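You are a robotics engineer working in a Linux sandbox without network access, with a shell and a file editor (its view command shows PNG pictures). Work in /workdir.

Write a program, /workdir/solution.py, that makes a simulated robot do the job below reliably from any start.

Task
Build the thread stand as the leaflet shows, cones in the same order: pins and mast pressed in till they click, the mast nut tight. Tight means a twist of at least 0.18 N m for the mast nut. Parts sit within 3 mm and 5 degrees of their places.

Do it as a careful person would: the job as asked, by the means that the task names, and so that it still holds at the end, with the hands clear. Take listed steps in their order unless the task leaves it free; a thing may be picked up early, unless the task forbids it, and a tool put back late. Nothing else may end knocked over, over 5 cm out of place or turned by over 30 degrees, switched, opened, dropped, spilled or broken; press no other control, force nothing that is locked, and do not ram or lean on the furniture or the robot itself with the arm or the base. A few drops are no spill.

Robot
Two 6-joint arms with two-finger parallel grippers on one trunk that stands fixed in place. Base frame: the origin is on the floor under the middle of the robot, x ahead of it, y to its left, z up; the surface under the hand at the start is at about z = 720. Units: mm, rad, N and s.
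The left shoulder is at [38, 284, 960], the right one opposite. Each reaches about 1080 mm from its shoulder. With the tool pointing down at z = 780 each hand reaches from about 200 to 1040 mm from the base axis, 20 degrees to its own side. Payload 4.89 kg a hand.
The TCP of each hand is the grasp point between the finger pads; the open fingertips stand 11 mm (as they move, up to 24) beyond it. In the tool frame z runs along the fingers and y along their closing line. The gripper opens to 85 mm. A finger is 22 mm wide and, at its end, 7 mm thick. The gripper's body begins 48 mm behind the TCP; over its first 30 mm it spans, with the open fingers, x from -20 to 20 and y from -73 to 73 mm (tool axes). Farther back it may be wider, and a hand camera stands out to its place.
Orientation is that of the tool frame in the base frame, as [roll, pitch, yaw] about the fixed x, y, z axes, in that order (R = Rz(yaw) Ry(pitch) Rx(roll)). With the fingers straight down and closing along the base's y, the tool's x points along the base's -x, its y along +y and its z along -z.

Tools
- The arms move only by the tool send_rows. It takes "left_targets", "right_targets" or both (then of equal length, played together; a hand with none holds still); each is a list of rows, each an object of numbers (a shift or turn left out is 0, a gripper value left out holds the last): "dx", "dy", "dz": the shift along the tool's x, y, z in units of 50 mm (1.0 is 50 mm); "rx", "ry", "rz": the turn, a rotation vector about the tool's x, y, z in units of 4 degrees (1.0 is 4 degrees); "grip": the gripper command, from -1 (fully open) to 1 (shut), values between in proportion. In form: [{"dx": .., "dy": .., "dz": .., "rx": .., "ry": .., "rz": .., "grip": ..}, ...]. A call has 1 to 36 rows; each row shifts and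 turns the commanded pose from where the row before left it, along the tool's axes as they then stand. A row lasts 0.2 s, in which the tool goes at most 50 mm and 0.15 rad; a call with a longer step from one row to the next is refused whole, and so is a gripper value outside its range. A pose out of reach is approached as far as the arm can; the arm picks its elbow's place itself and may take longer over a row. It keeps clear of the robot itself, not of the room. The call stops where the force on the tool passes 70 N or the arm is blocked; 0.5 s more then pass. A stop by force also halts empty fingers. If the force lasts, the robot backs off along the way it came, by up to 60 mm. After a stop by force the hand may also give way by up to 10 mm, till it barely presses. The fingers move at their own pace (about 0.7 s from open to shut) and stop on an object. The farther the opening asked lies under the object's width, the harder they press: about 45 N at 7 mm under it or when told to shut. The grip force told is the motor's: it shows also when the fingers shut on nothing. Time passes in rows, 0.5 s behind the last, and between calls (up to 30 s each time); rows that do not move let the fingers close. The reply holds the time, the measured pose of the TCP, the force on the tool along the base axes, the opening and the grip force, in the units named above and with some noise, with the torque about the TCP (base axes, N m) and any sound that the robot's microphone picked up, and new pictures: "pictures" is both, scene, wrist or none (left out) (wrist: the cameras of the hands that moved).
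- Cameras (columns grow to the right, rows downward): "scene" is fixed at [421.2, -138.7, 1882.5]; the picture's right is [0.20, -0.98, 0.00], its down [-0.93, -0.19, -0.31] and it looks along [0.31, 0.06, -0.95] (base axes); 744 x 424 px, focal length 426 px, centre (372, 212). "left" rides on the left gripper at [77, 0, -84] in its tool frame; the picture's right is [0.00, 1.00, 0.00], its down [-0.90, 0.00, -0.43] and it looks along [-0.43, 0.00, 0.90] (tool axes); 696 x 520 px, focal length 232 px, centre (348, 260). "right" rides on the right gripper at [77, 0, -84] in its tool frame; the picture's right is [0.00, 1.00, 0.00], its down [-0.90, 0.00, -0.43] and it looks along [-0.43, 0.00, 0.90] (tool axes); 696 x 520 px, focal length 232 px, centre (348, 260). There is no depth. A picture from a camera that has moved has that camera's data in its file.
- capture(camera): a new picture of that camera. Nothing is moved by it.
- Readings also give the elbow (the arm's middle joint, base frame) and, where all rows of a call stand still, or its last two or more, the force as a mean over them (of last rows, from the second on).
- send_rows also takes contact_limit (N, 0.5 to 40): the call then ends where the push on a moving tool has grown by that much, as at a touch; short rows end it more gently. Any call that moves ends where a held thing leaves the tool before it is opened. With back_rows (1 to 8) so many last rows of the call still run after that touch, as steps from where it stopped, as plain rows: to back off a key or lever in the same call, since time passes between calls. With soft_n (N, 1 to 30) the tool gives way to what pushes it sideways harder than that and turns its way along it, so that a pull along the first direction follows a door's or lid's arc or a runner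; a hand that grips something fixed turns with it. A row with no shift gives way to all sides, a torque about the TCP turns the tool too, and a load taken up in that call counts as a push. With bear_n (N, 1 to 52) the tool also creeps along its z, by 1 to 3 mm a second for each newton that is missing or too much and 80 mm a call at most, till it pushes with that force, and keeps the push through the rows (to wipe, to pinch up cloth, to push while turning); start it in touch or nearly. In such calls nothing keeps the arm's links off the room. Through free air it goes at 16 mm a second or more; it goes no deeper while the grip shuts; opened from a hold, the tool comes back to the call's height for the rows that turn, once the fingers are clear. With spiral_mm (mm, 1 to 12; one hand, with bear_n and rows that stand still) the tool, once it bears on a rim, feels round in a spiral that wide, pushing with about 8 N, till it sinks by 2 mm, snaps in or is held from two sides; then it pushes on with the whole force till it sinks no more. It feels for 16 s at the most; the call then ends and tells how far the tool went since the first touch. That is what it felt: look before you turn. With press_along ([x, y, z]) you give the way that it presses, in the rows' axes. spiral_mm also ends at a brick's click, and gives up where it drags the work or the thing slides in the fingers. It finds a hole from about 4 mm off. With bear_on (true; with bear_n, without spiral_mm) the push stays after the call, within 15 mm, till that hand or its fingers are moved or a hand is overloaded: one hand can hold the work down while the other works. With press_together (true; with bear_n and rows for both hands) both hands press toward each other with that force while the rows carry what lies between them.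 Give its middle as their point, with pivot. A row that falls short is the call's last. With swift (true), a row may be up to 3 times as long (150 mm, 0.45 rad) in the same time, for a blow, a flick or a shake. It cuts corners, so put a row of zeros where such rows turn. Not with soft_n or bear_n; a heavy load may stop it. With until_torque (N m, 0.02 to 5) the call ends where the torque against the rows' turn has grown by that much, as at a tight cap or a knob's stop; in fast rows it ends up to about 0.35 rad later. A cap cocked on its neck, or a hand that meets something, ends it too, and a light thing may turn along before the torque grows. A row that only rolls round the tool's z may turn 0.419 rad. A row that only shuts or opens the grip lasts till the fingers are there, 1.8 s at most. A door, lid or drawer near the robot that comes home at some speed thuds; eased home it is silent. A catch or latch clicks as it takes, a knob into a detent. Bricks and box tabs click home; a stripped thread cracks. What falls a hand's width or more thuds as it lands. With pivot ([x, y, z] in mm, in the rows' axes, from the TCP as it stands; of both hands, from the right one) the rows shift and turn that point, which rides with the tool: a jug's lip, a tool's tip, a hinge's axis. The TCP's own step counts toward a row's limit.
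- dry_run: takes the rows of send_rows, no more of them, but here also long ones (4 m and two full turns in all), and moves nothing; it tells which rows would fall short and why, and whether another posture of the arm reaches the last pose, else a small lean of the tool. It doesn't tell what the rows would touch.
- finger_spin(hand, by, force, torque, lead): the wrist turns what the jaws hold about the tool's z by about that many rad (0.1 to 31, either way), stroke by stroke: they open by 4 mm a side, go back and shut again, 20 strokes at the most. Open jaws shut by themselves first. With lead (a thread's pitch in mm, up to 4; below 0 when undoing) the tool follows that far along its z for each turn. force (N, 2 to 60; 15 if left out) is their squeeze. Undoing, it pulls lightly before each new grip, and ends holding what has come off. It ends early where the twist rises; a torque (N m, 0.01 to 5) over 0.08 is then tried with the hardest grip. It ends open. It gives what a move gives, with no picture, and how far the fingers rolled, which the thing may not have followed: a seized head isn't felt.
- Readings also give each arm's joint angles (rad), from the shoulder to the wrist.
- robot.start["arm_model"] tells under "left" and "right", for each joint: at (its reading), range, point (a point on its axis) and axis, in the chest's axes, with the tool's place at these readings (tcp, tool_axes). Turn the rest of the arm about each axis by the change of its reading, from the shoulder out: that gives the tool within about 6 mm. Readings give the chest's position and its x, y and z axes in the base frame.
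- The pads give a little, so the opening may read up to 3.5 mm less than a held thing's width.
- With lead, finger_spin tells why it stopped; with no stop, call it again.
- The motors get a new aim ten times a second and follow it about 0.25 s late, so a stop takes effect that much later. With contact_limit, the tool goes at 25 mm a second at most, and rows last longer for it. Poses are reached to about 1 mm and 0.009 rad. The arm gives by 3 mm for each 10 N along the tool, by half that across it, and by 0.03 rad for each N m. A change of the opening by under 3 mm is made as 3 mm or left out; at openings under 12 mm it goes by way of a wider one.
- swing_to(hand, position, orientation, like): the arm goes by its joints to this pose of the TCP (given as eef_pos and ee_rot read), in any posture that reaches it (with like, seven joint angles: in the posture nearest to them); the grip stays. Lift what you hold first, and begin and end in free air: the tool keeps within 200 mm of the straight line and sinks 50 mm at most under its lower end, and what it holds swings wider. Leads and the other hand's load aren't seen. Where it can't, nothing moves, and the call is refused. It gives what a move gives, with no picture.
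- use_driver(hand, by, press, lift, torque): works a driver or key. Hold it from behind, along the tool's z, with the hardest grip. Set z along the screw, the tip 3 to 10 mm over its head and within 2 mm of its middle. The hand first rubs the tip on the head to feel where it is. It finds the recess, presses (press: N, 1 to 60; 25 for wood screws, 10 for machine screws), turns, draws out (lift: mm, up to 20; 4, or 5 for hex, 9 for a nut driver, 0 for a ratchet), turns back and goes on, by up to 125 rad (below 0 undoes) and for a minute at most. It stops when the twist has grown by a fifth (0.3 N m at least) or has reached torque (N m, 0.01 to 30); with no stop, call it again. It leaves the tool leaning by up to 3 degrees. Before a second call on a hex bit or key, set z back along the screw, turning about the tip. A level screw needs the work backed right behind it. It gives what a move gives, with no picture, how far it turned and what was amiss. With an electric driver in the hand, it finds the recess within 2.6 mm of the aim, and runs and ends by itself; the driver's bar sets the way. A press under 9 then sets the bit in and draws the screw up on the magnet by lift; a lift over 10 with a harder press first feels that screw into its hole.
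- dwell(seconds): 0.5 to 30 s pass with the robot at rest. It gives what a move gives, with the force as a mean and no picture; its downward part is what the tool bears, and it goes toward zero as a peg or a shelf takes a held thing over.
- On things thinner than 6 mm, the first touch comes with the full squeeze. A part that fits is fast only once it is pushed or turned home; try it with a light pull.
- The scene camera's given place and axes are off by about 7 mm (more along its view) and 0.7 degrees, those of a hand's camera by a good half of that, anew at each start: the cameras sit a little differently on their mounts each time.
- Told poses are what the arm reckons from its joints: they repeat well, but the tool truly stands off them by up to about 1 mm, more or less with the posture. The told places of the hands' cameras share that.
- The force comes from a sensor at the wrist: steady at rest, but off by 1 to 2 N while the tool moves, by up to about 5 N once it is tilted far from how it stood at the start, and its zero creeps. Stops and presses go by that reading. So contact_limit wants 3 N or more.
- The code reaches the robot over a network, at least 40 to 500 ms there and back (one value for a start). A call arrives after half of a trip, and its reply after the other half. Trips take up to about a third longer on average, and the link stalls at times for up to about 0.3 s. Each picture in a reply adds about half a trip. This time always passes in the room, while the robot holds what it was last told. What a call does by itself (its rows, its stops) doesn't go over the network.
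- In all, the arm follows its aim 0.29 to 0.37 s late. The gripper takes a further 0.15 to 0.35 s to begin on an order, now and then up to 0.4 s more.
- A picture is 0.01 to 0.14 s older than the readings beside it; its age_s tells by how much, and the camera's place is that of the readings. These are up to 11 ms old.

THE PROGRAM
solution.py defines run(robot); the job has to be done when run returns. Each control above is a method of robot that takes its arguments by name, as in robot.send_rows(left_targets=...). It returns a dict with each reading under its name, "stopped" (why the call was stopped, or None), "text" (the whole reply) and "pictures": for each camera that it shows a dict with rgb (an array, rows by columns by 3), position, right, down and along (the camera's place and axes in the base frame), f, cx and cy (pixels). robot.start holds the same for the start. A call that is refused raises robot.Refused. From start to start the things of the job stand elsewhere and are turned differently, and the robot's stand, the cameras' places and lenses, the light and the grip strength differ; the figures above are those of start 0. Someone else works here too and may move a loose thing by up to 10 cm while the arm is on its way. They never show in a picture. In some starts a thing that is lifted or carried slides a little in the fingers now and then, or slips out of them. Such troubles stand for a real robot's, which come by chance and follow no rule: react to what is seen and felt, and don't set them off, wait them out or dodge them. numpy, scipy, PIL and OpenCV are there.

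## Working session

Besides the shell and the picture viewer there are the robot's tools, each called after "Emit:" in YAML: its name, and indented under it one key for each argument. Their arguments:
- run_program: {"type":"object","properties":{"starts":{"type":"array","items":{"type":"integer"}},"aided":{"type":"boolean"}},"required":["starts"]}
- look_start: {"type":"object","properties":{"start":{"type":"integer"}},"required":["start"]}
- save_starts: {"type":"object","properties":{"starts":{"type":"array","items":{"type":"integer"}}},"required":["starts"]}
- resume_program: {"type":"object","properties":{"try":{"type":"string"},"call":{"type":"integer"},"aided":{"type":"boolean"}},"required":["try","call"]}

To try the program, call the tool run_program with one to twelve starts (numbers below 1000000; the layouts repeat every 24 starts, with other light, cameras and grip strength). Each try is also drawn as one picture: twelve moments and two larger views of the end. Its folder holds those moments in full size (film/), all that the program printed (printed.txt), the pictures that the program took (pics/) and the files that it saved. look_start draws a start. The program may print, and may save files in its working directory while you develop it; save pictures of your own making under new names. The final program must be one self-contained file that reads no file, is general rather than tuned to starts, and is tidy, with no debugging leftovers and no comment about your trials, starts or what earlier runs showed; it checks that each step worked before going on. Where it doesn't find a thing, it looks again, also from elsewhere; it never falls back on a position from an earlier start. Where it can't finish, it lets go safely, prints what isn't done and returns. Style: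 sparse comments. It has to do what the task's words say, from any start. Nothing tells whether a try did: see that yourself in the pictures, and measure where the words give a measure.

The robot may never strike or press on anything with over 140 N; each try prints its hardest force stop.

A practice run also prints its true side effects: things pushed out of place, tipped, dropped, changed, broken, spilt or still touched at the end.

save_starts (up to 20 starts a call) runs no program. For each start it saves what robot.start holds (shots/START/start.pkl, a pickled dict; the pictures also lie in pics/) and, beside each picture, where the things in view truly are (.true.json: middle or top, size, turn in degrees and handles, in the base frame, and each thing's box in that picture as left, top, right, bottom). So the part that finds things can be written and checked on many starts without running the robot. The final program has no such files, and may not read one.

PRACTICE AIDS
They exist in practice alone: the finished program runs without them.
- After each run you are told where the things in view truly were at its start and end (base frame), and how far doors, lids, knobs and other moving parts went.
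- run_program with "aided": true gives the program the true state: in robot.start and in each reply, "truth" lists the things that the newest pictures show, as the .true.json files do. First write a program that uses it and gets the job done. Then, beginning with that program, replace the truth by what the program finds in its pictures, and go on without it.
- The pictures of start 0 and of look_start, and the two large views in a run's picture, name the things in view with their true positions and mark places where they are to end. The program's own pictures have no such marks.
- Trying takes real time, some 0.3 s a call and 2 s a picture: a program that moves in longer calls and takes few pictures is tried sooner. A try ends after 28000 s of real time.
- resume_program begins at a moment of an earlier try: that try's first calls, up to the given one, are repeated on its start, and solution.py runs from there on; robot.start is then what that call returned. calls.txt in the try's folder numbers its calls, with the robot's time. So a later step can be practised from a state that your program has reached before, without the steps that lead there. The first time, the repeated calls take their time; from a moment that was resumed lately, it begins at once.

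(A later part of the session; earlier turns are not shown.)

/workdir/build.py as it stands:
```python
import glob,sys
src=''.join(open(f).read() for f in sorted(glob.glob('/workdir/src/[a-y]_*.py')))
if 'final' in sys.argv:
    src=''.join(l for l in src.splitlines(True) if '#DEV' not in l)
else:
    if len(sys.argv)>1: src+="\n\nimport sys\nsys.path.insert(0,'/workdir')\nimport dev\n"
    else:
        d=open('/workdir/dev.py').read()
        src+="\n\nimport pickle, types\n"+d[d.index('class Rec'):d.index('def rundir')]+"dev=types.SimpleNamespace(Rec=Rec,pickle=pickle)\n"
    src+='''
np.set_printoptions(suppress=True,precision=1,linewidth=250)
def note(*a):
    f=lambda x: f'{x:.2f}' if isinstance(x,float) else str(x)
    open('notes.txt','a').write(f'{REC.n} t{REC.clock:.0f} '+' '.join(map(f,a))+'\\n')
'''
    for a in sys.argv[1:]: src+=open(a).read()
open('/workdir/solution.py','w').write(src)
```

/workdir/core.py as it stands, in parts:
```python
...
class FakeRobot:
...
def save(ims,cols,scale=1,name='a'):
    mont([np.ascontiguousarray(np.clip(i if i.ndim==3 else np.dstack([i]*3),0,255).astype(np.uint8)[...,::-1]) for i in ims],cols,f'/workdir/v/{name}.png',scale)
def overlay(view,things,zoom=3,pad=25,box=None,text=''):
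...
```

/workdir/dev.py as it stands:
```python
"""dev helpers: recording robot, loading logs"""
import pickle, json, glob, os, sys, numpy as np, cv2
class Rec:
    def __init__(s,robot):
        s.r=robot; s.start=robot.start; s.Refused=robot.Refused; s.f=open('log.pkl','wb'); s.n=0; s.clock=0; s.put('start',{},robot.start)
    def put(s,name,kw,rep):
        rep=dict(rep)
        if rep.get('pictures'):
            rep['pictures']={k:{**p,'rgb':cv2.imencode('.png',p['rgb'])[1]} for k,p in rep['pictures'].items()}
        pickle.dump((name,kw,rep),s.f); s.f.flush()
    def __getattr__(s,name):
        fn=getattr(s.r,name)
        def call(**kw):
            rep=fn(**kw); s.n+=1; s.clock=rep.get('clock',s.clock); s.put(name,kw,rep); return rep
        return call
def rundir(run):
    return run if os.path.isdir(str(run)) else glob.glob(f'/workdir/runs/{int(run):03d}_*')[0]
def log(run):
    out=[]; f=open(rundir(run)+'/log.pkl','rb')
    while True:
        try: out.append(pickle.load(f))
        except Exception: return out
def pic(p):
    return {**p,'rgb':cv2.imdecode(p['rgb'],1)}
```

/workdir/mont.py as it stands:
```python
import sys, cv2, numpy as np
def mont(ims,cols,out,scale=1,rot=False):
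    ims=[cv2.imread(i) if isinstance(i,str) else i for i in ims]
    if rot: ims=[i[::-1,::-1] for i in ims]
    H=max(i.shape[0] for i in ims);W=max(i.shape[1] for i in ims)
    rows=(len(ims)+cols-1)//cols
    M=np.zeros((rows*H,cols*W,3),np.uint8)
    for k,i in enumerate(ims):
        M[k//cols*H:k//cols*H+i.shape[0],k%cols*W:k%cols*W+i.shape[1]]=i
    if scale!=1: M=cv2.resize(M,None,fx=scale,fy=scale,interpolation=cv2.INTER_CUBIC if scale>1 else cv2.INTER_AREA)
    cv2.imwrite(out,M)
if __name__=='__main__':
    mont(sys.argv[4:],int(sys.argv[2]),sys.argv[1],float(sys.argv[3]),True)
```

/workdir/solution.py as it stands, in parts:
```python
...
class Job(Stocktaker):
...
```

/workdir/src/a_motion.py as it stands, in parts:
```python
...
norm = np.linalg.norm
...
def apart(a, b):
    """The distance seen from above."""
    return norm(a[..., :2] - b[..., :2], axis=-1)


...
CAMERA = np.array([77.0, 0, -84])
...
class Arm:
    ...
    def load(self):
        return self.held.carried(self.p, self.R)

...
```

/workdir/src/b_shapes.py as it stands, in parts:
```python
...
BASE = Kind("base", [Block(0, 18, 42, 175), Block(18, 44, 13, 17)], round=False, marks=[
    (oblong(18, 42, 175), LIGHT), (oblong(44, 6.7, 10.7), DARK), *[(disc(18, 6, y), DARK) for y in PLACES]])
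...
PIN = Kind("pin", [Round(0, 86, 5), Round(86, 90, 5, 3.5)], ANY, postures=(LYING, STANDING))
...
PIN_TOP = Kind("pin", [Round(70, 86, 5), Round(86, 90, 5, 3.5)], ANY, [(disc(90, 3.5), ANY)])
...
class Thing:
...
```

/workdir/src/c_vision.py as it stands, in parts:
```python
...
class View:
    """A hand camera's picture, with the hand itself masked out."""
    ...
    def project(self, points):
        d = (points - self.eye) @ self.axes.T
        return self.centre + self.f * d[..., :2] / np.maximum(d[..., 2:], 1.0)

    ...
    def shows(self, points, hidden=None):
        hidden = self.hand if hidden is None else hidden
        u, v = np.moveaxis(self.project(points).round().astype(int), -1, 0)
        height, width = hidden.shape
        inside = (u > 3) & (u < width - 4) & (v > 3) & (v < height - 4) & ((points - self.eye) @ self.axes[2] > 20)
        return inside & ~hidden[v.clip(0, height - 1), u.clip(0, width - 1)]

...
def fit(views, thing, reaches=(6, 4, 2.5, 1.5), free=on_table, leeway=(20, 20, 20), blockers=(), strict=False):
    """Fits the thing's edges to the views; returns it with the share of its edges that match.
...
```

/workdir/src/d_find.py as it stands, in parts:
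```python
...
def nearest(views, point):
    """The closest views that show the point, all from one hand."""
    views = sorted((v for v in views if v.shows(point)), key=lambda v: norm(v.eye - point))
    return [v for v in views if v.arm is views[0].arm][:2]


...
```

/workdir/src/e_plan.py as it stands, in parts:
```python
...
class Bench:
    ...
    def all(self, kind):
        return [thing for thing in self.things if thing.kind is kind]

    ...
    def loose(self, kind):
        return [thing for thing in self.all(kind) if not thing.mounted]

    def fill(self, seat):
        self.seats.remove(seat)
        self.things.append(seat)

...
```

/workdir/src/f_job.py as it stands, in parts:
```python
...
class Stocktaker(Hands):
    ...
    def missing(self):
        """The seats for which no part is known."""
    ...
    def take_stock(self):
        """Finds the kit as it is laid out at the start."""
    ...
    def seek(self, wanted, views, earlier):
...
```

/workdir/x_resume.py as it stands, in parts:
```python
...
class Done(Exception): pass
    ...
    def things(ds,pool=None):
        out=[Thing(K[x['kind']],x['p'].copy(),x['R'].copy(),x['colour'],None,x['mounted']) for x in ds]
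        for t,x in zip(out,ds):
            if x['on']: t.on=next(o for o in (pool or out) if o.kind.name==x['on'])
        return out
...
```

Emit:
run_program:
  starts: [204,205,206,207,208,209,210,211,212,213,214,215]

```text
start 204: the program ran to its end; ended at 1537 s after 727 calls; force stops 0; side effects: none; picture: runs/033_start204/film.png
truly, at the start (base frame, mm): felt pad middle [600.0, -401.0, 741.0], turned -13.0 degrees; cone holder middle [506.0, -100.0, 740.0], turned 71.0 degrees; brown thread cone middle [936.0, 352.0, 778.0], turned 39.0 degrees; felt pad middle [579.0, -489.0, 741.0], turned -13.0 degrees; cone holder middle [552.0, 288.0, 740.0], turned 103.0 degrees; blue thread cone middle [924.0, 50.0, 778.0], turned -127.0 degrees; felt pad middle [684.0, -421.0, 741.0], turned -13.0 degrees; cone holder middle [862.0, -104.0, 740.0], turned -13.0 degrees; yellow thread cone middle [738.0, 97.0, 778.0], turned 177.0 degrees; felt pad middle [663.0, -509.0, 741.0], turned -13.0 degrees; cone holder middle [702.0, 383.0, 740.0], turned -49.0 degrees; white thread cone middle [862.0, 198.0, 778.0], turned -6.0 degrees; thread guide middle [595.0, -53.0, 743.0], turned -97.0 degrees; spool pin middle [839.0, -343.0, 771.0], turned -5.0 degrees; spool pin middle [835.0, -388.0, 771.0], turned -5.0 degrees; spool pin middle [831.0, -433.0, 771.0], turned -5.0 degrees
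truly, at the end (base frame, mm): felt pad middle [697.0, -75.0, 741.0], turned 49.0 degrees; brown thread cone middle [697.0, 4.0, 803.0], turned 10.0 degrees; felt pad middle [698.0, -185.0, 741.0], turned -45.0 degrees; blue thread cone middle [696.0, -75.0, 803.0], turned -141.0 degrees; felt pad middle [697.0, 4.0, 741.0], turned 20.0 degrees; yellow thread cone middle [698.0, -185.0, 803.0], turned 124.0 degrees; felt pad middle [697.0, -265.0, 741.0], turned 10.0 degrees; white thread cone middle [697.0, -265.0, 803.0], turned -38.0 degrees; thread guide middle [697.0, -130.0, 958.0], turned -91.0 degrees; mast middle [697.0, -130.0, 857.0], turned -91.0 degrees; mast nut middle [697.0, -130.0, 971.0], turned -136.0 degrees; pad board middle [632.0, -455.0, 731.0], turned -103.0 degrees

start 205: the program ran to its end; ended at 1061 s after 462 calls; force stops 0; side effects: none; picture: runs/033_start205/film.png
truly, at the start (base frame, mm): felt pad middle [753.0, -421.0, 741.0], turned -3.0 degrees; cone holder middle [912.0, 242.0, 740.0], turned 101.0 degrees; brown thread cone middle [951.0, 159.0, 778.0], turned -119.0 degrees; felt pad middle [749.0, -511.0, 741.0], turned -3.0 degrees; cone holder middle [790.0, 164.0, 740.0], turned 93.0 degrees; blue thread cone middle [1070.0, -42.0, 778.0], turned 51.0 degrees; felt pad middle [839.0, -425.0, 741.0], turned -3.0 degrees; cone holder middle [932.0, -173.0, 740.0], turned -59.0 degrees; yellow thread cone middle [980.0, 356.0, 778.0], turned -126.0 degrees; felt pad middle [835.0, -515.0, 741.0], turned -3.0 degrees; cone holder middle [867.0, 324.0, 740.0], turned -134.0 degrees; white thread cone middle [945.0, 23.0, 778.0], turned 60.0 degrees; thread guide middle [690.0, -56.0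, 743.0], turned -90.0 degrees; spool pin middle [943.0, -329.0, 771.0], turned -1.0 degrees; spool pin middle [942.0, -374.0, 771.0], turned -1.0 degrees; spool pin middle [941.0, -419.0, 771.0], turned -1.0 degrees
truly, at the end (base frame, mm): felt pad middle [798.0, -265.0, 741.0], turned 11.0 degrees; brown thread cone middle [796.0, 4.0, 803.0], turned 144.0 degrees; felt pad middle [796.0, 5.0, 741.0], turned 34.0 degrees; blue thread cone middle [796.0, -76.0, 803.0], turned 55.0 degrees; felt pad middle [796.0, -75.0, 741.0], turned 60.0 degrees; cone holder middle [797.0, -265.0, 765.0], turned -52.0 degrees; yellow thread cone middle [797.0, -185.0, 803.0], turned -174.0 degrees; felt pad middle [797.0, -185.0, 741.0], turned 68.0 degrees; cone holder middle [796.0, -75.0, 765.0], turned 150.0 degrees; white thread cone middle [797.0, -265.0, 803.0], turned 33.0 degrees; thread guide middle [797.0, -130.0, 958.0], turned -90.0 degrees; spool pin middle [797.0, -75.0, 771.0], turned 70.0 degrees; spool pin middle [797.0, -265.0, 771.0], turned 59.0 degrees; mast middle [797.0, -130.0, 857.0], turned -89.0 degrees; mast nut middle [797.0, -130.0, 971.0], turned 177.0 degrees

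start 206: the program ran to its end; ended at 1099 s after 459 calls; force stops 0; side effects: none; picture: runs/033_start206/film.png
truly, at the start (base frame, mm): felt pad middle [768.0, -228.0, 741.0], turned -7.0 degrees; cone holder middle [1049.0, 130.0, 740.0], turned 23.0 degrees; brown thread cone middle [921.0, 273.0, 778.0], turned 99.0 degrees; felt pad middle [757.0, -317.0, 741.0], turned -7.0 degrees; cone holder middle [562.0, 260.0, 740.0], turned -128.0 degrees; blue thread cone middle [798.0, 275.0, 778.0], turned 179.0 degrees; felt pad middle [854.0, -238.0, 741.0], turned -7.0 degrees; cone holder middle [1040.0, 43.0, 740.0], turned -111.0 degrees; yellow thread cone middle [788.0, 381.0, 778.0], turned -34.0 degrees; felt pad middle [842.0, -328.0, 741.0], turned -7.0 degrees; cone holder middle [994.0, 343.0, 740.0], turned -4.0 degrees; white thread cone middle [668.0, 240.0, 778.0], turned -56.0 degrees; thread guide middle [653.0, 5.0, 743.0], turned -74.0 degrees; spool pin middle [938.0, -197.0, 771.0], turned 1.0 degrees; spool pin middle [939.0, -242.0, 771.0], turned 1.0 degrees; spool pin middle [940.0, -287.0, 771.0], turned 1.0 degrees
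truly, at the end (base frame, mm): felt pad middle [797.0, -34.0, 741.0], turned 40.0 degrees; brown thread cone middle [797.0, 157.0, 803.0], turned 90.0 degrees; felt pad middle [797.0, -115.0, 741.0], turned 6.0 degrees; blue thread cone middle [796.0, 75.0, 803.0], turned 165.0 degrees; felt pad middle [797.0, 155.0, 741.0], turned 29.0 degrees; yellow thread cone middle [796.0, -34.0, 803.0], turned -62.0 degrees; felt pad middle [797.0, 76.0, 741.0], turned 44.0 degrees; white thread cone middle [797.0, -116.0, 803.0], turned -81.0 degrees; thread guide middle [797.0, 20.0, 958.0], turned -90.0 degrees; mast middle [797.0, 20.0, 857.0], turned -90.0 degrees; mast nut middle [797.0, 20.0, 971.0], turned 78.0 degrees

start 207: the program ran to its end; ended at 1088 s after 538 calls; force stops 0; side effects: none; picture: runs/033_start207/film.png
truly, at the start (base frame, mm): felt pad middle [718.0, -285.0, 741.0], turned 8.0 degrees; cone holder middle [873.0, 482.0, 740.0], turned 52.0 degrees; brown thread cone middle [613.0, 280.0, 778.0], turned 49.0 degrees; felt pad middle [730.0, -374.0, 741.0], turned 8.0 degrees; cone holder middle [666.0, 177.0, 740.0], turned 18.0 degrees; blue thread cone middle [749.0, 236.0, 778.0], turned -30.0 degrees; felt pad middle [803.0, -274.0, 741.0], turned 8.0 degrees; cone holder middle [633.0, -118.0, 740.0], turned 174.0 degrees; yellow thread cone middle [848.0, 311.0, 778.0], turned -71.0 degrees; felt pad middle [815.0, -363.0, 741.0], turned 8.0 degrees; cone holder middle [1031.0, 92.0, 740.0], turned -56.0 degrees; white thread cone middle [943.0, 337.0, 778.0], turned -78.0 degrees; thread guide middle [710.0, -52.0, 743.0], turned -87.0 degrees; spool pin middle [913.0, -284.0, 771.0], turned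 1.0 degrees; spool pin middle [914.0, -329.0, 771.0], turned 1.0 degrees; spool pin middle [915.0, -374.0, 771.0], turned 1.0 degrees
truly, at the end (base frame, mm): felt pad middle [797.0, 25.0, 741.0], turned 57.0 degrees; brown thread cone middle [797.0, 104.0, 803.0], turned 39.0 degrees; felt pad middle [796.0, -165.0, 741.0], turned 22.0 degrees; blue thread cone middle [796.0, 25.0, 803.0], turned -43.0 degrees; felt pad middle [797.0, -85.0, 741.0], turned 58.0 degrees; yellow thread cone middle [797.0, -85.0, 803.0], turned -97.0 degrees; felt pad middle [796.0, 104.0, 741.0], turned 38.0 degrees; white thread cone middle [797.0, -165.0, 803.0], turned -111.0 degrees; thread guide middle [797.0, -30.0, 958.0], turned -89.0 degrees; mast middle [797.0, -30.0, 857.0], turned -90.0 degrees; mast nut middle [797.0, -30.0, 971.0], turned 151.0 degrees

start 208: the program ran to its end; ended at 1032 s after 465 calls; force stops 0; side effects: none; picture: runs/033_start208/film.png
truly, at the start (base frame, mm): felt pad middle [726.0, -324.0, 741.0], turned -3.0 degrees; cone holder middle [615.0, 166.0, 740.0], turned -111.0 degrees; brown thread cone middle [979.0, 471.0, 778.0], turned 98.0 degrees; felt pad middle [721.0, -414.0, 741.0], turned -3.0 degrees; cone holder middle [689.0, 228.0, 740.0], turned 154.0 degrees; blue thread cone middle [620.0, 327.0, 778.0], turned 89.0 degrees; felt pad middle [812.0, -329.0, 741.0], turned -3.0 degrees; cone holder middle [893.0, 50.0, 740.0], turned 104.0 degrees; yellow thread cone middle [1074.0, 274.0, 778.0], turned 113.0 degrees; felt pad middle [807.0, -418.0, 741.0], turned -3.0 degrees; cone holder middle [980.0, -59.0, 740.0], turned 144.0 degrees; white thread cone middle [865.0, 289.0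, 778.0], turned -90.0 degrees; thread guide middle [667.0, -27.0, 743.0], turned -65.0 degrees; spool pin middle [925.0, -291.0, 771.0], turned 0.0 degrees; spool pin middle [925.0, -336.0, 771.0], turned 0.0 degrees; spool pin middle [925.0, -381.0, 771.0], turned 0.0 degrees
truly, at the end (base frame, mm): felt pad middle [797.0, 55.0, 741.0], turned 22.0 degrees; brown thread cone middle [796.0, 54.0, 803.0], turned 80.0 degrees; felt pad middle [796.0, -215.0, 741.0], turned 13.0 degrees; blue thread cone middle [797.0, -25.0, 803.0], turned 67.0 degrees; felt pad middle [797.0, -136.0, 741.0], turned 47.0 degrees; yellow thread cone middle [796.0, -135.0, 803.0], turned 84.0 degrees; felt pad middle [797.0, -25.0, 741.0], turned 64.0 degrees; white thread cone middle [796.0, -214.0, 803.0], turned -122.0 degrees; thread guide middle [797.0, -80.0, 958.0], turned 90.0 degrees; mast middle [797.0, -80.0, 857.0], turned -90.0 degrees; mast nut middle [797.0, -80.0, 971.0], turned -80.0 degrees

start 209: the program ran to its end; ended at 1267 s after 541 calls; force stops 0; side effects: none; picture: runs/033_start209/film.png
truly, at the start (base frame, mm): felt pad middle [719.0, -254.0, 741.0], turned -20.0 degrees; cone holder middle [904.0, 265.0, 740.0], turned -84.0 degrees; brown thread cone middle [903.0, 156.0, 778.0], turned 15.0 degrees; felt pad middle [688.0, -338.0, 741.0], turned -20.0 degrees; cone holder middle [774.0, 288.0, 740.0], turned -158.0 degrees; blue thread cone middle [958.0, -29.0, 778.0], turned 107.0 degrees; felt pad middle [799.0, -283.0, 741.0], turned -20.0 degrees; cone holder middle [1009.0, 304.0, 740.0], turned 7.0 degrees; yellow thread cone middle [616.0, 324.0, 778.0], turned -25.0 degrees; felt pad middle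 [768.0, -368.0, 741.0], turned -20.0 degrees; cone holder middle [565.0, 222.0, 740.0], turned 59.0 degrees; white thread cone middle [892.0, 347.0, 778.0], turned 139.0 degrees; thread guide middle [647.0, 0.0, 743.0], turned -95.0 degrees; spool pin middle [917.0, -226.0, 771.0], turned 2.0 degrees; spool pin middle [918.0, -271.0, 771.0], turned 2.0 degrees; spool pin middle [920.0, -316.0, 771.0], turned 2.0 degrees
truly, at the end (base frame, mm): felt pad middle [797.0, -34.0, 741.0], turned 31.0 degrees; brown thread cone middle [795.0, 156.0, 803.0], turned 8.0 degrees; felt pad middle [796.0, -114.0, 741.0], turned -4.0 degrees; blue thread cone middle [796.0, 75.0, 803.0], turned 105.0 degrees; felt pad middle [797.0, 155.0, 741.0], turned 22.0 degrees; yellow thread cone middle [797.0, -35.0, 803.0], turned -47.0 degrees; felt pad middle [797.0, 74.0, 741.0], turned -65.0 degrees; white thread cone middle [796.0, -114.0, 803.0], turned 96.0 degrees; thread guide middle [797.0, 20.0, 958.0], turned -90.0 degrees; mast middle [797.0, 20.0, 857.0], turned -90.0 degrees; mast nut middle [797.0, 20.0, 971.0], turned 163.0 degrees

start 210: the program ran to its end; ended at 1078 s after 489 calls; force stops 0; side effects: none; picture: runs/033_start210/film.png
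truly, at the start (base frame, mm): felt pad middle [722.0, -161.0, 741.0], turned 0.0 degrees; cone holder middle [632.0, -27.0, 740.0], turned 70.0 degrees; brown thread cone middle [1009.0, 168.0, 778.0], turned 84.0 degrees; felt pad middle [722.0, -251.0, 741.0], turned 0.0 degrees; cone holder middle [746.0, 317.0, 740.0], turned -109.0 degrees; blue thread cone middle [912.0, 529.0, 778.0], turned -176.0 degrees; felt pad middle [808.0, -161.0, 741.0], turned 0.0 degrees; cone holder middle [947.0, 43.0, 740.0], turned -85.0 degrees; yellow thread cone middle [1064.0, 429.0, 778.0], turned 125.0 degrees; felt pad middle [808.0, -251.0, 741.0], turned 0.0 degrees; cone holder middle [976.0, 319.0, 740.0], turned 140.0 degrees; white thread cone middle [573.0, 334.0, 778.0], turned 53.0 degrees; thread guide middle [707.0, 55.0, 743.0], turned -91.0 degrees; spool pin middle [936.0, -172.0, 771.0], turned 1.0 degrees; spool pin middle [937.0, -217.0, 771.0], turned 1.0 degrees; spool pin middle [938.0, -262.0, 771.0], turned 1.0 degrees
truly, at the end (base frame, mm): felt pad middle [797.0, 205.0, 741.0], turned 25.0 degrees; brown thread cone middle [796.0, 205.0, 803.0], turned 83.0 degrees; felt pad middle [797.0, -65.0, 741.0], turned 11.0 degrees; blue thread cone middle [797.0, 125.0, 803.0], turned 155.0 degrees; felt pad middle [798.0, 125.0, 741.0], turned 39.0 degrees; yellow thread cone middle [796.0, 16.0, 803.0], turned 108.0 degrees; felt pad middle [797.0, 16.0, 741.0], turned 41.0 degrees; white thread cone middle [797.0, -64.0, 803.0], turned 30.0 degrees; thread guide middle [797.0, 70.0, 958.0], turned -90.0 degrees; mast middle [797.0, 70.0, 857.0], turned -90.0 degrees; mast nut middle [797.0, 70.0, 971.0], turned -22.0 degrees

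start 211: the program ran to its end; ended at 3947 s after 1668 calls; force stops 0; side effects: none; picture: runs/033_start211/film.png
truly, at the start (base frame, mm): felt pad middle [693.0, -345.0, 741.0], turned 13.0 degrees; cone holder middle [951.0, -76.0, 740.0], turned -96.0 degrees; brown thread cone middle [1067.0, 115.0, 778.0], turned -169.0 degrees; felt pad middle [713.0, -433.0, 741.0], turned 13.0 degrees; cone holder middle [776.0, 200.0, 740.0], turned -84.0 degrees; blue thread cone middle [649.0, 241.0, 778.0], turned -45.0 degrees; felt pad middle [777.0, -326.0, 741.0], turned 13.0 degrees; cone holder middle [932.0, 322.0, 740.0], turned 166.0 degrees; yellow thread cone middle [865.0, 94.0, 778.0], turned 102.0 degrees; felt pad middle [797.0, -414.0, 741.0], turned 13.0 degrees; cone holder middle [632.0, 352.0, 740.0], turned 105.0 degrees; white thread cone middle [970.0, 34.0, 778.0], turned -175.0 degrees; thread guide middle [660.0, 29.0, 743.0], turned -92.0 degrees; spool pin middle [898.0, -192.0, 771.0], turned -1.0 degrees; spool pin middle [897.0, -237.0, 771.0], turned -1.0 degrees; spool pin middle [896.0, -282.0, 771.0], turned -1.0 degrees
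truly, at the end (base frame, mm): felt pad middle [693.0, -345.0, 741.0], turned 13.0 degrees; cone holder middle [951.0, -76.0, 740.0], turned -96.0 degrees; brown thread cone middle [1067.0, 115.0, 778.0], turned -169.0 degrees; felt pad middle [713.0, -433.0, 741.0], turned 13.0 degrees; cone holder middle [776.0, 200.0, 740.0], turned -84.0 degrees; blue thread cone middle [649.0, 241.0, 778.0], turned -45.0 degrees; felt pad middle [777.0, -326.0, 741.0], turned 13.0 degrees; cone holder middle [932.0, 322.0, 740.0], turned 166.0 degrees; yellow thread cone middle [865.0, 94.0, 778.0], turned 102.0 degrees; felt pad middle [797.0, -414.0, 741.0], turned 13.0 degrees; cone holder middle [632.0, 352.0, 740.0], turned 105.0 degrees; white thread cone middle [970.0, 34.0, 778.0], turned -175.0 degrees; thread guide middle [660.0, 29.0, 743.0], turned -92.0 degrees; spool pin middle [748.0, -215.0, 771.0], turned -47.0 degrees; spool pin middle [782.0, -94.0, 752.0], turned -17.0 degrees; spool pin middle [897.0, -283.0, 771.0], turned -1.0 degrees
Not finished: the pin was not found. Still to mount: pin, pin, pin, pad, pad, pad, pad, holder, holder, holder, holder, brown cone, blue cone, yellow cone, white cone, mast, guide, nut.

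start 212: the program ran to its end; ended at 1304 s after 623 calls; force stops 0; side effects: none; picture: runs/033_start212/film.png
truly, at the start (base frame, mm): felt pad middle [736.0, -227.0, 741.0], turned -4.0 degrees; cone holder middle [638.0, 329.0, 740.0], turned 66.0 degrees; brown thread cone middle [799.0, 329.0, 778.0], turned -146.0 degrees; felt pad middle [729.0, -317.0, 741.0], turned -4.0 degrees; cone holder middle [921.0, 433.0, 740.0], turned -41.0 degrees; blue thread cone middle [948.0, 525.0, 778.0], turned -160.0 degrees; felt pad middle [822.0, -234.0, 741.0], turned -4.0 degrees; cone holder middle [717.0, 254.0, 740.0], turned -166.0 degrees; yellow thread cone middle [1012.0, 254.0, 778.0], turned 50.0 degrees; felt pad middle [815.0, -323.0, 741.0], turned -4.0 degrees; cone holder middle [796.0, 456.0, 740.0], turned -111.0 degrees; white thread cone middle [615.0, 237.0, 778.0], turned 60.0 degrees; thread guide middle [706.0, 56.0, 743.0], turned -86.0 degrees; spool pin middle [919.0, -223.0, 771.0], turned 1.0 degrees; spool pin middle [920.0, -268.0, 771.0], turned 1.0 degrees; spool pin middle [921.0, -312.0, 771.0], turned 1.0 degrees
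truly, at the end (base frame, mm): felt pad middle [797.0, -34.0, 741.0], turned 42.0 degrees; brown thread cone middle [798.0, 156.0, 803.0], turned -171.0 degrees; felt pad middle [796.0, -115.0, 741.0], turned 9.0 degrees; blue thread cone middle [797.0, 75.0, 803.0], turned 168.0 degrees; felt pad middle [797.0, 156.0, 741.0], turned 78.0 degrees; yellow thread cone middle [797.0, -33.0, 803.0], turned 40.0 degrees; felt pad middle [797.0, 75.0, 741.0], turned 44.0 degrees; white thread cone middle [797.0, -114.0, 803.0], turned 32.0 degrees; thread guide middle [797.0, 20.0, 958.0], turned -90.0 degrees; mast middle [797.0, 20.0, 857.0], turned -90.0 degrees; mast nut middle [797.0, 20.0, 971.0], turned -68.0 degrees

start 213: the program ran to its end; ended at 1379 s after 593 calls; force stops 0; side effects: none; picture: runs/033_start213/film.png
truly, at the start (base frame, mm): felt pad middle [694.0, -326.0, 741.0], turned 3.0 degrees; cone holder middle [863.0, 148.0, 740.0], turned 87.0 degrees; brown thread cone middle [994.0, 101.0, 778.0], turned 12.0 degrees; felt pad middle [699.0, -416.0, 741.0], turned 3.0 degrees; cone holder middle [806.0, 324.0, 740.0], turned 4.0 degrees; blue thread cone middle [959.0, 506.0, 778.0], turned -123.0 degrees; felt pad middle [780.0, -321.0, 741.0], turned 3.0 degrees; cone holder middle [781.0, 437.0, 740.0], turned -14.0 degrees; yellow thread cone middle [1055.0, 277.0, 778.0], turned -25.0 degrees; felt pad middle [785.0, -411.0, 741.0], turned 3.0 degrees; cone holder middle [573.0, 254.0, 740.0], turned 159.0 degrees; white thread cone middle [787.0, 246.0, 778.0], turned -72.0 degrees; thread guide middle [609.0, -12.0, 743.0], turned -77.0 degrees; spool pin middle [883.0, -182.0, 771.0], turned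 -3.0 degrees; spool pin middle [880.0, -227.0, 771.0], turned -3.0 degrees; spool pin middle [877.0, -272.0, 771.0], turned -3.0 degrees
truly, at the end (base frame, mm): felt pad middle [748.0, -165.0, 741.0], turned 17.0 degrees; brown thread cone middle [746.0, 104.0, 803.0], turned 6.0 degrees; felt pad middle [747.0, 105.0, 741.0], turned 40.0 degrees; blue thread cone middle [748.0, 24.0, 803.0], turned -158.0 degrees; felt pad middle [747.0, -85.0, 741.0], turned 62.0 degrees; yellow thread cone middle [746.0, -86.0, 803.0], turned -41.0 degrees; felt pad middle [748.0, 25.0, 741.0], turned 60.0 degrees; white thread cone middle [746.0, -166.0, 803.0], turned -98.0 degrees; thread guide middle [747.0, -30.0, 958.0], turned -90.0 degrees; mast middle [747.0, -30.0, 857.0], turned -90.0 degrees; mast nut middle [747.0, -30.0, 971.0], turned -159.0 degrees

start 214: the program ran to its end; ended at 1099 s after 453 calls; force stops 0; side effects: none; picture: runs/033_start214/film.png
truly, at the start (base frame, mm): felt pad middle [655.0, -260.0, 741.0], turned 17.0 degrees; cone holder middle [835.0, 260.0, 740.0], turned -7.0 degrees; brown thread cone middle [999.0, 390.0, 778.0], turned -59.0 degrees; felt pad middle [682.0, -346.0, 741.0], turned 17.0 degrees; cone holder middle [673.0, 493.0, 740.0], turned -6.0 degrees; blue thread cone middle [969.0, 151.0, 778.0], turned 4.0 degrees; felt pad middle [737.0, -235.0, 741.0], turned 17.0 degrees; cone holder middle [834.0, 116.0, 740.0], turned -152.0 degrees; yellow thread cone middle [854.0, 356.0, 778.0], turned 170.0 degrees; felt pad middle [764.0, -321.0, 741.0], turned 17.0 degrees; cone holder middle [650.0, 203.0, 740.0], turned 67.0 degrees; white thread cone middle [870.0, 496.0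, 778.0], turned -45.0 degrees; thread guide middle [624.0, -4.0, 743.0], turned -99.0 degrees; spool pin middle [885.0, -255.0, 771.0], turned 3.0 degrees; spool pin middle [887.0, -300.0, 771.0], turned 3.0 degrees; spool pin middle [890.0, -345.0, 771.0], turned 3.0 degrees
truly, at the end (base frame, mm): felt pad middle [747.0, 76.0, 741.0], turned 63.0 degrees; brown thread cone middle [747.0, 155.0, 803.0], turned -78.0 degrees; felt pad middle [747.0, -115.0, 741.0], turned 33.0 degrees; blue thread cone middle [746.0, 74.0, 803.0], turned -6.0 degrees; felt pad middle [747.0, -34.0, 741.0], turned 69.0 degrees; yellow thread cone middle [748.0, -34.0, 803.0], turned 141.0 degrees; felt pad middle [747.0, 155.0, 741.0], turned 47.0 degrees; white thread cone middle [747.0, -114.0, 803.0], turned -88.0 degrees; thread guide middle [747.0, 20.0, 958.0], turned -90.0 degrees; mast middle [747.0, 20.0, 857.0], turned -90.0 degrees; mast nut middle [747.0, 20.0, 971.0], turned 116.0 degrees

start 215: the program ran to its end; ended at 1169 s after 540 calls; force stops 0; side effects: none; picture: runs/033_start215/film.png
truly, at the start (base frame, mm): felt pad middle [720.0, -326.0, 741.0], turned 6.0 degrees; cone holder middle [661.0, -47.0, 740.0], turned 17.0 degrees; brown thread cone middle [969.0, 274.0, 778.0], turned -102.0 degrees; felt pad middle [729.0, -416.0, 741.0], turned 6.0 degrees; cone holder middle [628.0, 328.0, 740.0], turned -50.0 degrees; blue thread cone middle [695.0, 231.0, 778.0], turned -72.0 degrees; felt pad middle [806.0, -318.0, 741.0], turned 6.0 degrees; cone holder middle [1041.0, 75.0, 740.0], turned -162.0 degrees; yellow thread cone middle [923.0, 439.0, 778.0], turned -111.0 degrees; felt pad middle [815.0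, -407.0, 741.0], turned 6.0 degrees; cone holder middle [833.0, 209.0, 740.0], turned 155.0 degrees; white thread cone middle [853.0, 345.0, 778.0], turned -34.0 degrees; thread guide middle [757.0, 2.0, 743.0], turned -93.0 degrees; spool pin middle [980.0, -290.0, 771.0], turned -3.0 degrees; spool pin middle [977.0, -335.0, 771.0], turned -3.0 degrees; spool pin middle [975.0, -380.0, 771.0], turned -3.0 degrees
truly, at the end (base frame, mm): felt pad middle [831.0, -174.0, 741.0], turned 15.0 degrees; brown thread cone middle [831.0, 97.0, 803.0], turned -103.0 degrees; felt pad middle [831.0, -93.0, 741.0], turned 62.0 degrees; blue thread cone middle [831.0, 16.0, 803.0], turned -84.0 degrees; felt pad middle [831.0, 17.0, 741.0], turned 55.0 degrees; yellow thread cone middle [830.0, -93.0, 803.0], turned -146.0 degrees; felt pad middle [832.0, 96.0, 741.0], turned 49.0 degrees; white thread cone middle [830.0, -173.0, 803.0], turned -67.0 degrees; thread guide middle [831.0, -40.0, 958.0], turned 89.0 degrees; mast middle [831.0, -39.0, 857.0], turned -90.0 degrees; mast nut middle [831.0, -39.0, 971.0], turned 40.0 degrees
```

```bash
cd /workdir; ls runs/033_start211 runs/033_start211/pics | head -20; ls runs/033_start211/pics | wc -l; sed -n 76,100p runs/033_start211/calls.txt | cut -c1-200; grep -c . runs/033_start211/calls.txt; grep -n -i -E "left the tool|snap|thud" runs/033_start211/calls.txt | cut -c1-200 | head
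```

```text
runs/033_start211:
calls.txt
film
film.png
pics
printed.txt
solution.py

runs/033_start211/pics:
000_left.json
000_left.png
000_right.json
000_right.png
000_scene.json
000_scene.png
005_left.json
005_left.png
009_left.json
009_left.png
012_left.json
1008
76 163.7 s send_rows
77 165.5 s send_rows
78 166.7 s dwell
79 167.7 s send_rows
80 170.8 s send_rows
81 171.0 s capture
82 172.2 s send_rows
83 174.1 s send_rows
84 175.1 s send_rows
85 176.1 s send_rows
86 177.1 s send_rows
87 178.1 s send_rows
88 179.7 s send_rows
89 182.3 s send_rows
90 183.7 s send_rows
91 184.7 s send_rows
92 190.5 s send_rows
93 191.9 s send_rows
94 192.0 s capture
95 193.7 s send_rows
96 193.9 s capture
97 195.4 s send_rows
98 198.4 s send_rows
99 199.8 s send_rows
100 201.0 s dwell
1668
```

View /workdir/runs/033_start211/film.png

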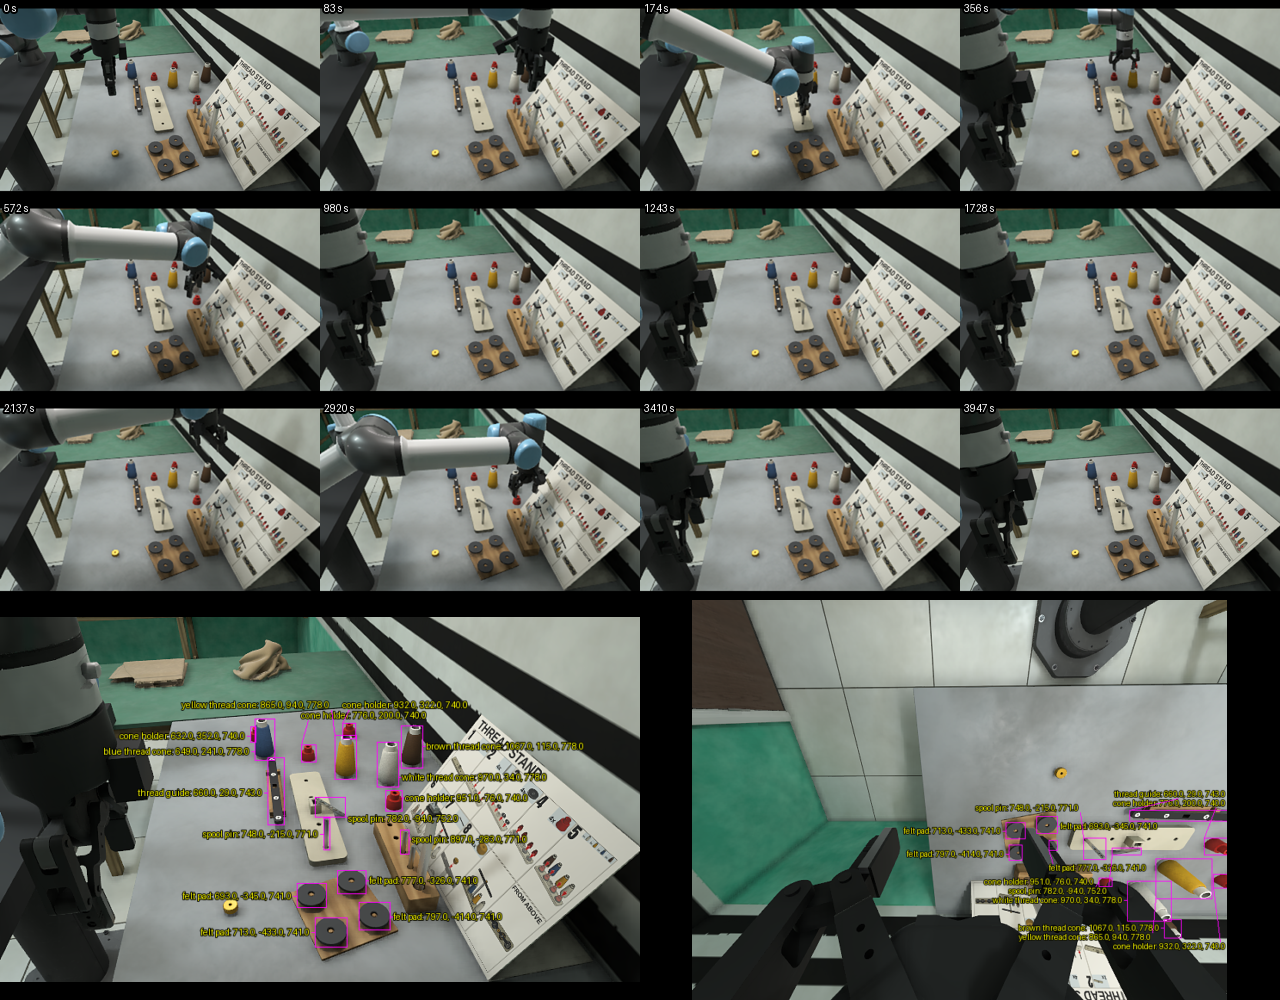

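```bash
cd /workdir && cat > x_limit.py <<'EOF'
_step=Job.step
class Done(Exception): pass
def step(self):
    if len(self.bench.seats)<=17 or REC.clock>600: raise Done
    _step(self)
Job.step=step
_run=run
def run(robot):
    try: _run(robot)
    except Done: print('stopped')
EOF
python build.py x_limit.py
```

```text
(no output)
```

Emit:
run_program:
  starts: [211]
  aided: true

```text
start 211: the program ran to its end; ended at 214 s after 105 calls; force stops 0; side effects: none; picture: runs/034_start211/film.png
truly, at the start (base frame, mm): felt pad middle [693.0, -345.0, 741.0], turned 13.0 degrees; cone holder middle [951.0, -76.0, 740.0], turned -96.0 degrees; brown thread cone middle [1067.0, 115.0, 778.0], turned -169.0 degrees; felt pad middle [713.0, -433.0, 741.0], turned 13.0 degrees; cone holder middle [776.0, 200.0, 740.0], turned -84.0 degrees; blue thread cone middle [649.0, 241.0, 778.0], turned -45.0 degrees; felt pad middle [777.0, -326.0, 741.0], turned 13.0 degrees; cone holder middle [932.0, 322.0, 740.0], turned 166.0 degrees; yellow thread cone middle [865.0, 94.0, 778.0], turned 102.0 degrees; felt pad middle [797.0, -414.0, 741.0], turned 13.0 degrees; cone holder middle [632.0, 352.0, 740.0], turned 105.0 degrees; white thread cone middle [970.0, 34.0, 778.0], turned -175.0 degrees; thread guide middle [660.0, 29.0, 743.0], turned -92.0 degrees; spool pin middle [898.0, -192.0, 771.0], turned -1.0 degrees; spool pin middle [897.0, -237.0, 771.0], turned -1.0 degrees; spool pin middle [896.0, -282.0, 771.0], turned -1.0 degrees
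truly, at the end (base frame, mm): felt pad middle [693.0, -345.0, 741.0], turned 13.0 degrees; cone holder middle [951.0, -76.0, 740.0], turned -96.0 degrees; brown thread cone middle [1067.0, 115.0, 778.0], turned -169.0 degrees; felt pad middle [713.0, -433.0, 741.0], turned 13.0 degrees; cone holder middle [776.0, 200.0, 740.0], turned -84.0 degrees; blue thread cone middle [649.0, 241.0, 778.0], turned -45.0 degrees; felt pad middle [777.0, -326.0, 741.0], turned 13.0 degrees; cone holder middle [932.0, 322.0, 740.0], turned 166.0 degrees; yellow thread cone middle [865.0, 94.0, 778.0], turned 102.0 degrees; felt pad middle [797.0, -414.0, 741.0], turned 13.0 degrees; cone holder middle [632.0, 352.0, 740.0], turned 105.0 degrees; white thread cone middle [970.0, 34.0, 778.0], turned -175.0 degrees; thread guide middle [660.0, 29.0, 743.0], turned -92.0 degrees; spool pin middle [748.0, -215.0, 771.0], turned -47.0 degrees; spool pin middle [747.0, 55.0, 771.0], turned -27.0 degrees; spool pin middle [897.0, -283.0, 771.0], turned -1.0 degrees
stopped
```

```bash
cd /workdir && export OMP_NUM_THREADS=1 && cp final_old11.py.txt solution.py && ls runs/033_start211/pics | grep png | sed 's/.png//' | sort -n | head -75 | tr '\n' ' '; cat runs/033_start211/pics/005_left.json; sed -n 60,90p core.py
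```

```text
000_left 000_right 000_scene 005_left 009_left 012_left 016_left 020_left 024_left 029_left 032_left 034_left 037_left 040_left 042_left 048_right 052_right 055_right 059_right 063_right 066_right 071_right 074_right 076_right 079_right 082_right 084_right 090_right 092_right 100_right 115_right 118_right 133_left 136_left 139_left 143_left 146_left 149_left 155_right 158_right 162_right 165_right 168_right 172_right 176_right 179_right 182_right 187_right 190_right 194_right 199_left 203_left 206_left 210_left 213_left 217_left 220_left 224_right 228_right 231_right 234_right 239_left 243_left 247_left 250_left 253_left 256_left 259_left 264_right 267_right 270_right 273_right 276_right 280_right 283_right {"position": [564.6, 429.8, 1145.6], "right": [-0.0002, 1.0, -0.0011], "down": [0.9022, 0.0007, 0.4314], "along": [0.4314, -0.0009, -0.9022], "f": 231.6, "cx": 348.0, "cy": 260.0, "age_s": 0.032}    import os
    if os.path.exists(cf): cal=pickle.load(open(cf,'rb'))
    else:
        cal={}
        for s,a in arms.items():
            ids=[i for i in lazy if lazy[i][1].side==s][:10]; vs=[]
            for i in ids: v=View(dev.pic(lazy[i][0]),lazy[i][1]); v.arm=a; vs.append(v)
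            P=Plan((700,0),(250,400),10).level(720); a.table_colour=np.median([np.median(v.sample(v.rgb,P)[v.shows(P)],0) for v in vs[:4]],0)
            fix,z=calibrate(vs[4:],find_guide(vs[:4],Plan(),738)); cal[s]=(fix,z-28,a.table_colour)
        pickle.dump(cal,open(cf,'wb'))
    def view(i):
        p,a=lazy[i]; a.camera_fix,a.table,a.table_colour=cal[a.side]; a.table=getattr(a,"table",None) or 720
        return View(dev.pic(p),a)
    return L,view,np.mean([c[1] for c in cal.values()])
```

```bash
cd /workdir && export OMP_NUM_THREADS=1 && cat > t80.py <<'EOF'
# rebuilds the search of a final-build run from its pictures
from core import *
import core,json,os,sys
from PIL import Image
cv2.setNumThreads(1)
RUN='/workdir/runs/033_start211'; cal=pickle.load(open('/workdir/runs/034_start211/cal.pkl','rb'))
L0=dev.log('/workdir/runs/034_start211')
F={int(os.path.basename(f).split('_')[0]):f for f in glob.glob(RUN+'/pics/*.png') if '000_' not in f}
def make():
    j=Job(FakeRobot(L0[0][2]))
    for a in j.arms: a.camera_fix,a.table,a.table_colour=cal[a.side]
    return j
J=make()
def view(i):
    p=json.load(open(F[i][:-3]+'json')); p['rgb']=np.array(Image.open(F[i]).convert('RGB')); a=J.arms['right' in F[i]]
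    M=np.array([p['right'],p['down'],p['along']]); u,_,v=np.linalg.svd(M.T@np.array([[0,1,0],[-.902,0,-.431],[-.431,0,.902]])); a.R=u@v
    a.p=np.array(p['position'])-a.R@CAMERA; a.width=85
    return View(p,a)
def setup():
    j=J; b=j.bench; j.views=[view(i) for i in (5,9,12,16,20,24,48,52,55,59,63,66)]; j.take_stock()
    pins=sorted(b.loose(PIN),key=lambda t:-t.p[1]); now=[view(i) for i in (133,136,139,143,146,149,155,158,162,165,168,172)]
    for t in pins:
        if fit(nearest(now,t.middle),Thing(PIN_TOP,t.p))[1]<.4: b.things.remove(t)
    b.fill(min(b.seats[:4],key=lambda s:s.p[1]))
    return j,now
if __name__=='__main__':
    j,now=setup(); b=j.bench; print([(str(t),t.p.round()) for t in b.things if t.kind in(PIN,BASE)],list(map(str,j.missing())))
    pt=np.array([782,-94,752.]); ims=[]
    def note(*a):
        if a[0]=='guesses': print('leads',[(p.tolist(),s) for p,s in a[2][:5]])
        if a[0]=='recognised': print('   rec',a[2].round(),a[3],round(a[4],2),flush=True)
    core.note=note
    def inspect(t,*_):
        for ids in ((176,179,182),(187,190,194)):
            vs=[view(i) for i in ids]
            if all(v.shows(t.middle) for v in vs) and apart(np.mean([v.eye for v in vs],0),t.middle)<90: print('   close',ids); return vs
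        return nearest(now,t.middle)
    j.inspect=inspect; j.adopt=lambda p: (print('ADOPT',p.middle,p.axis),found.append(p)); found=[]
    j.seek(j.missing()[0],now,j.views)
    ids=sorted([i for i in F if 130<i<330 and view(i).shows(pt)],key=lambda i:norm(view(i).eye-pt))[:8]
    for i in ids:
        v=view(i); ims.append(overlay(v,found,330,box=(*v.project(pt),70*v.f/norm(v.eye-pt)),text=f'{i} {v.eye.round()}'))
    save(ims,4)
EOF
python t80.py
```

```text
[('base', array([747., -79., 720.])), ('pin', array([ 898., -192.,  726.])), ('pin', array([ 897., -237.,  726.])), ('pin', array([ 897., -282.,  726.])), ('pin', array([ 896., -327.,  726.])), ('pin', array([ 747., -214.,  726.]))] []Traceback (most recent call last):
  File "/workdir/t80.py", line 39, in <module>
    j.seek(j.missing()[0],now,j.views)
           ~~~~~~~~~~~^^^
IndexError: list index out of range
```

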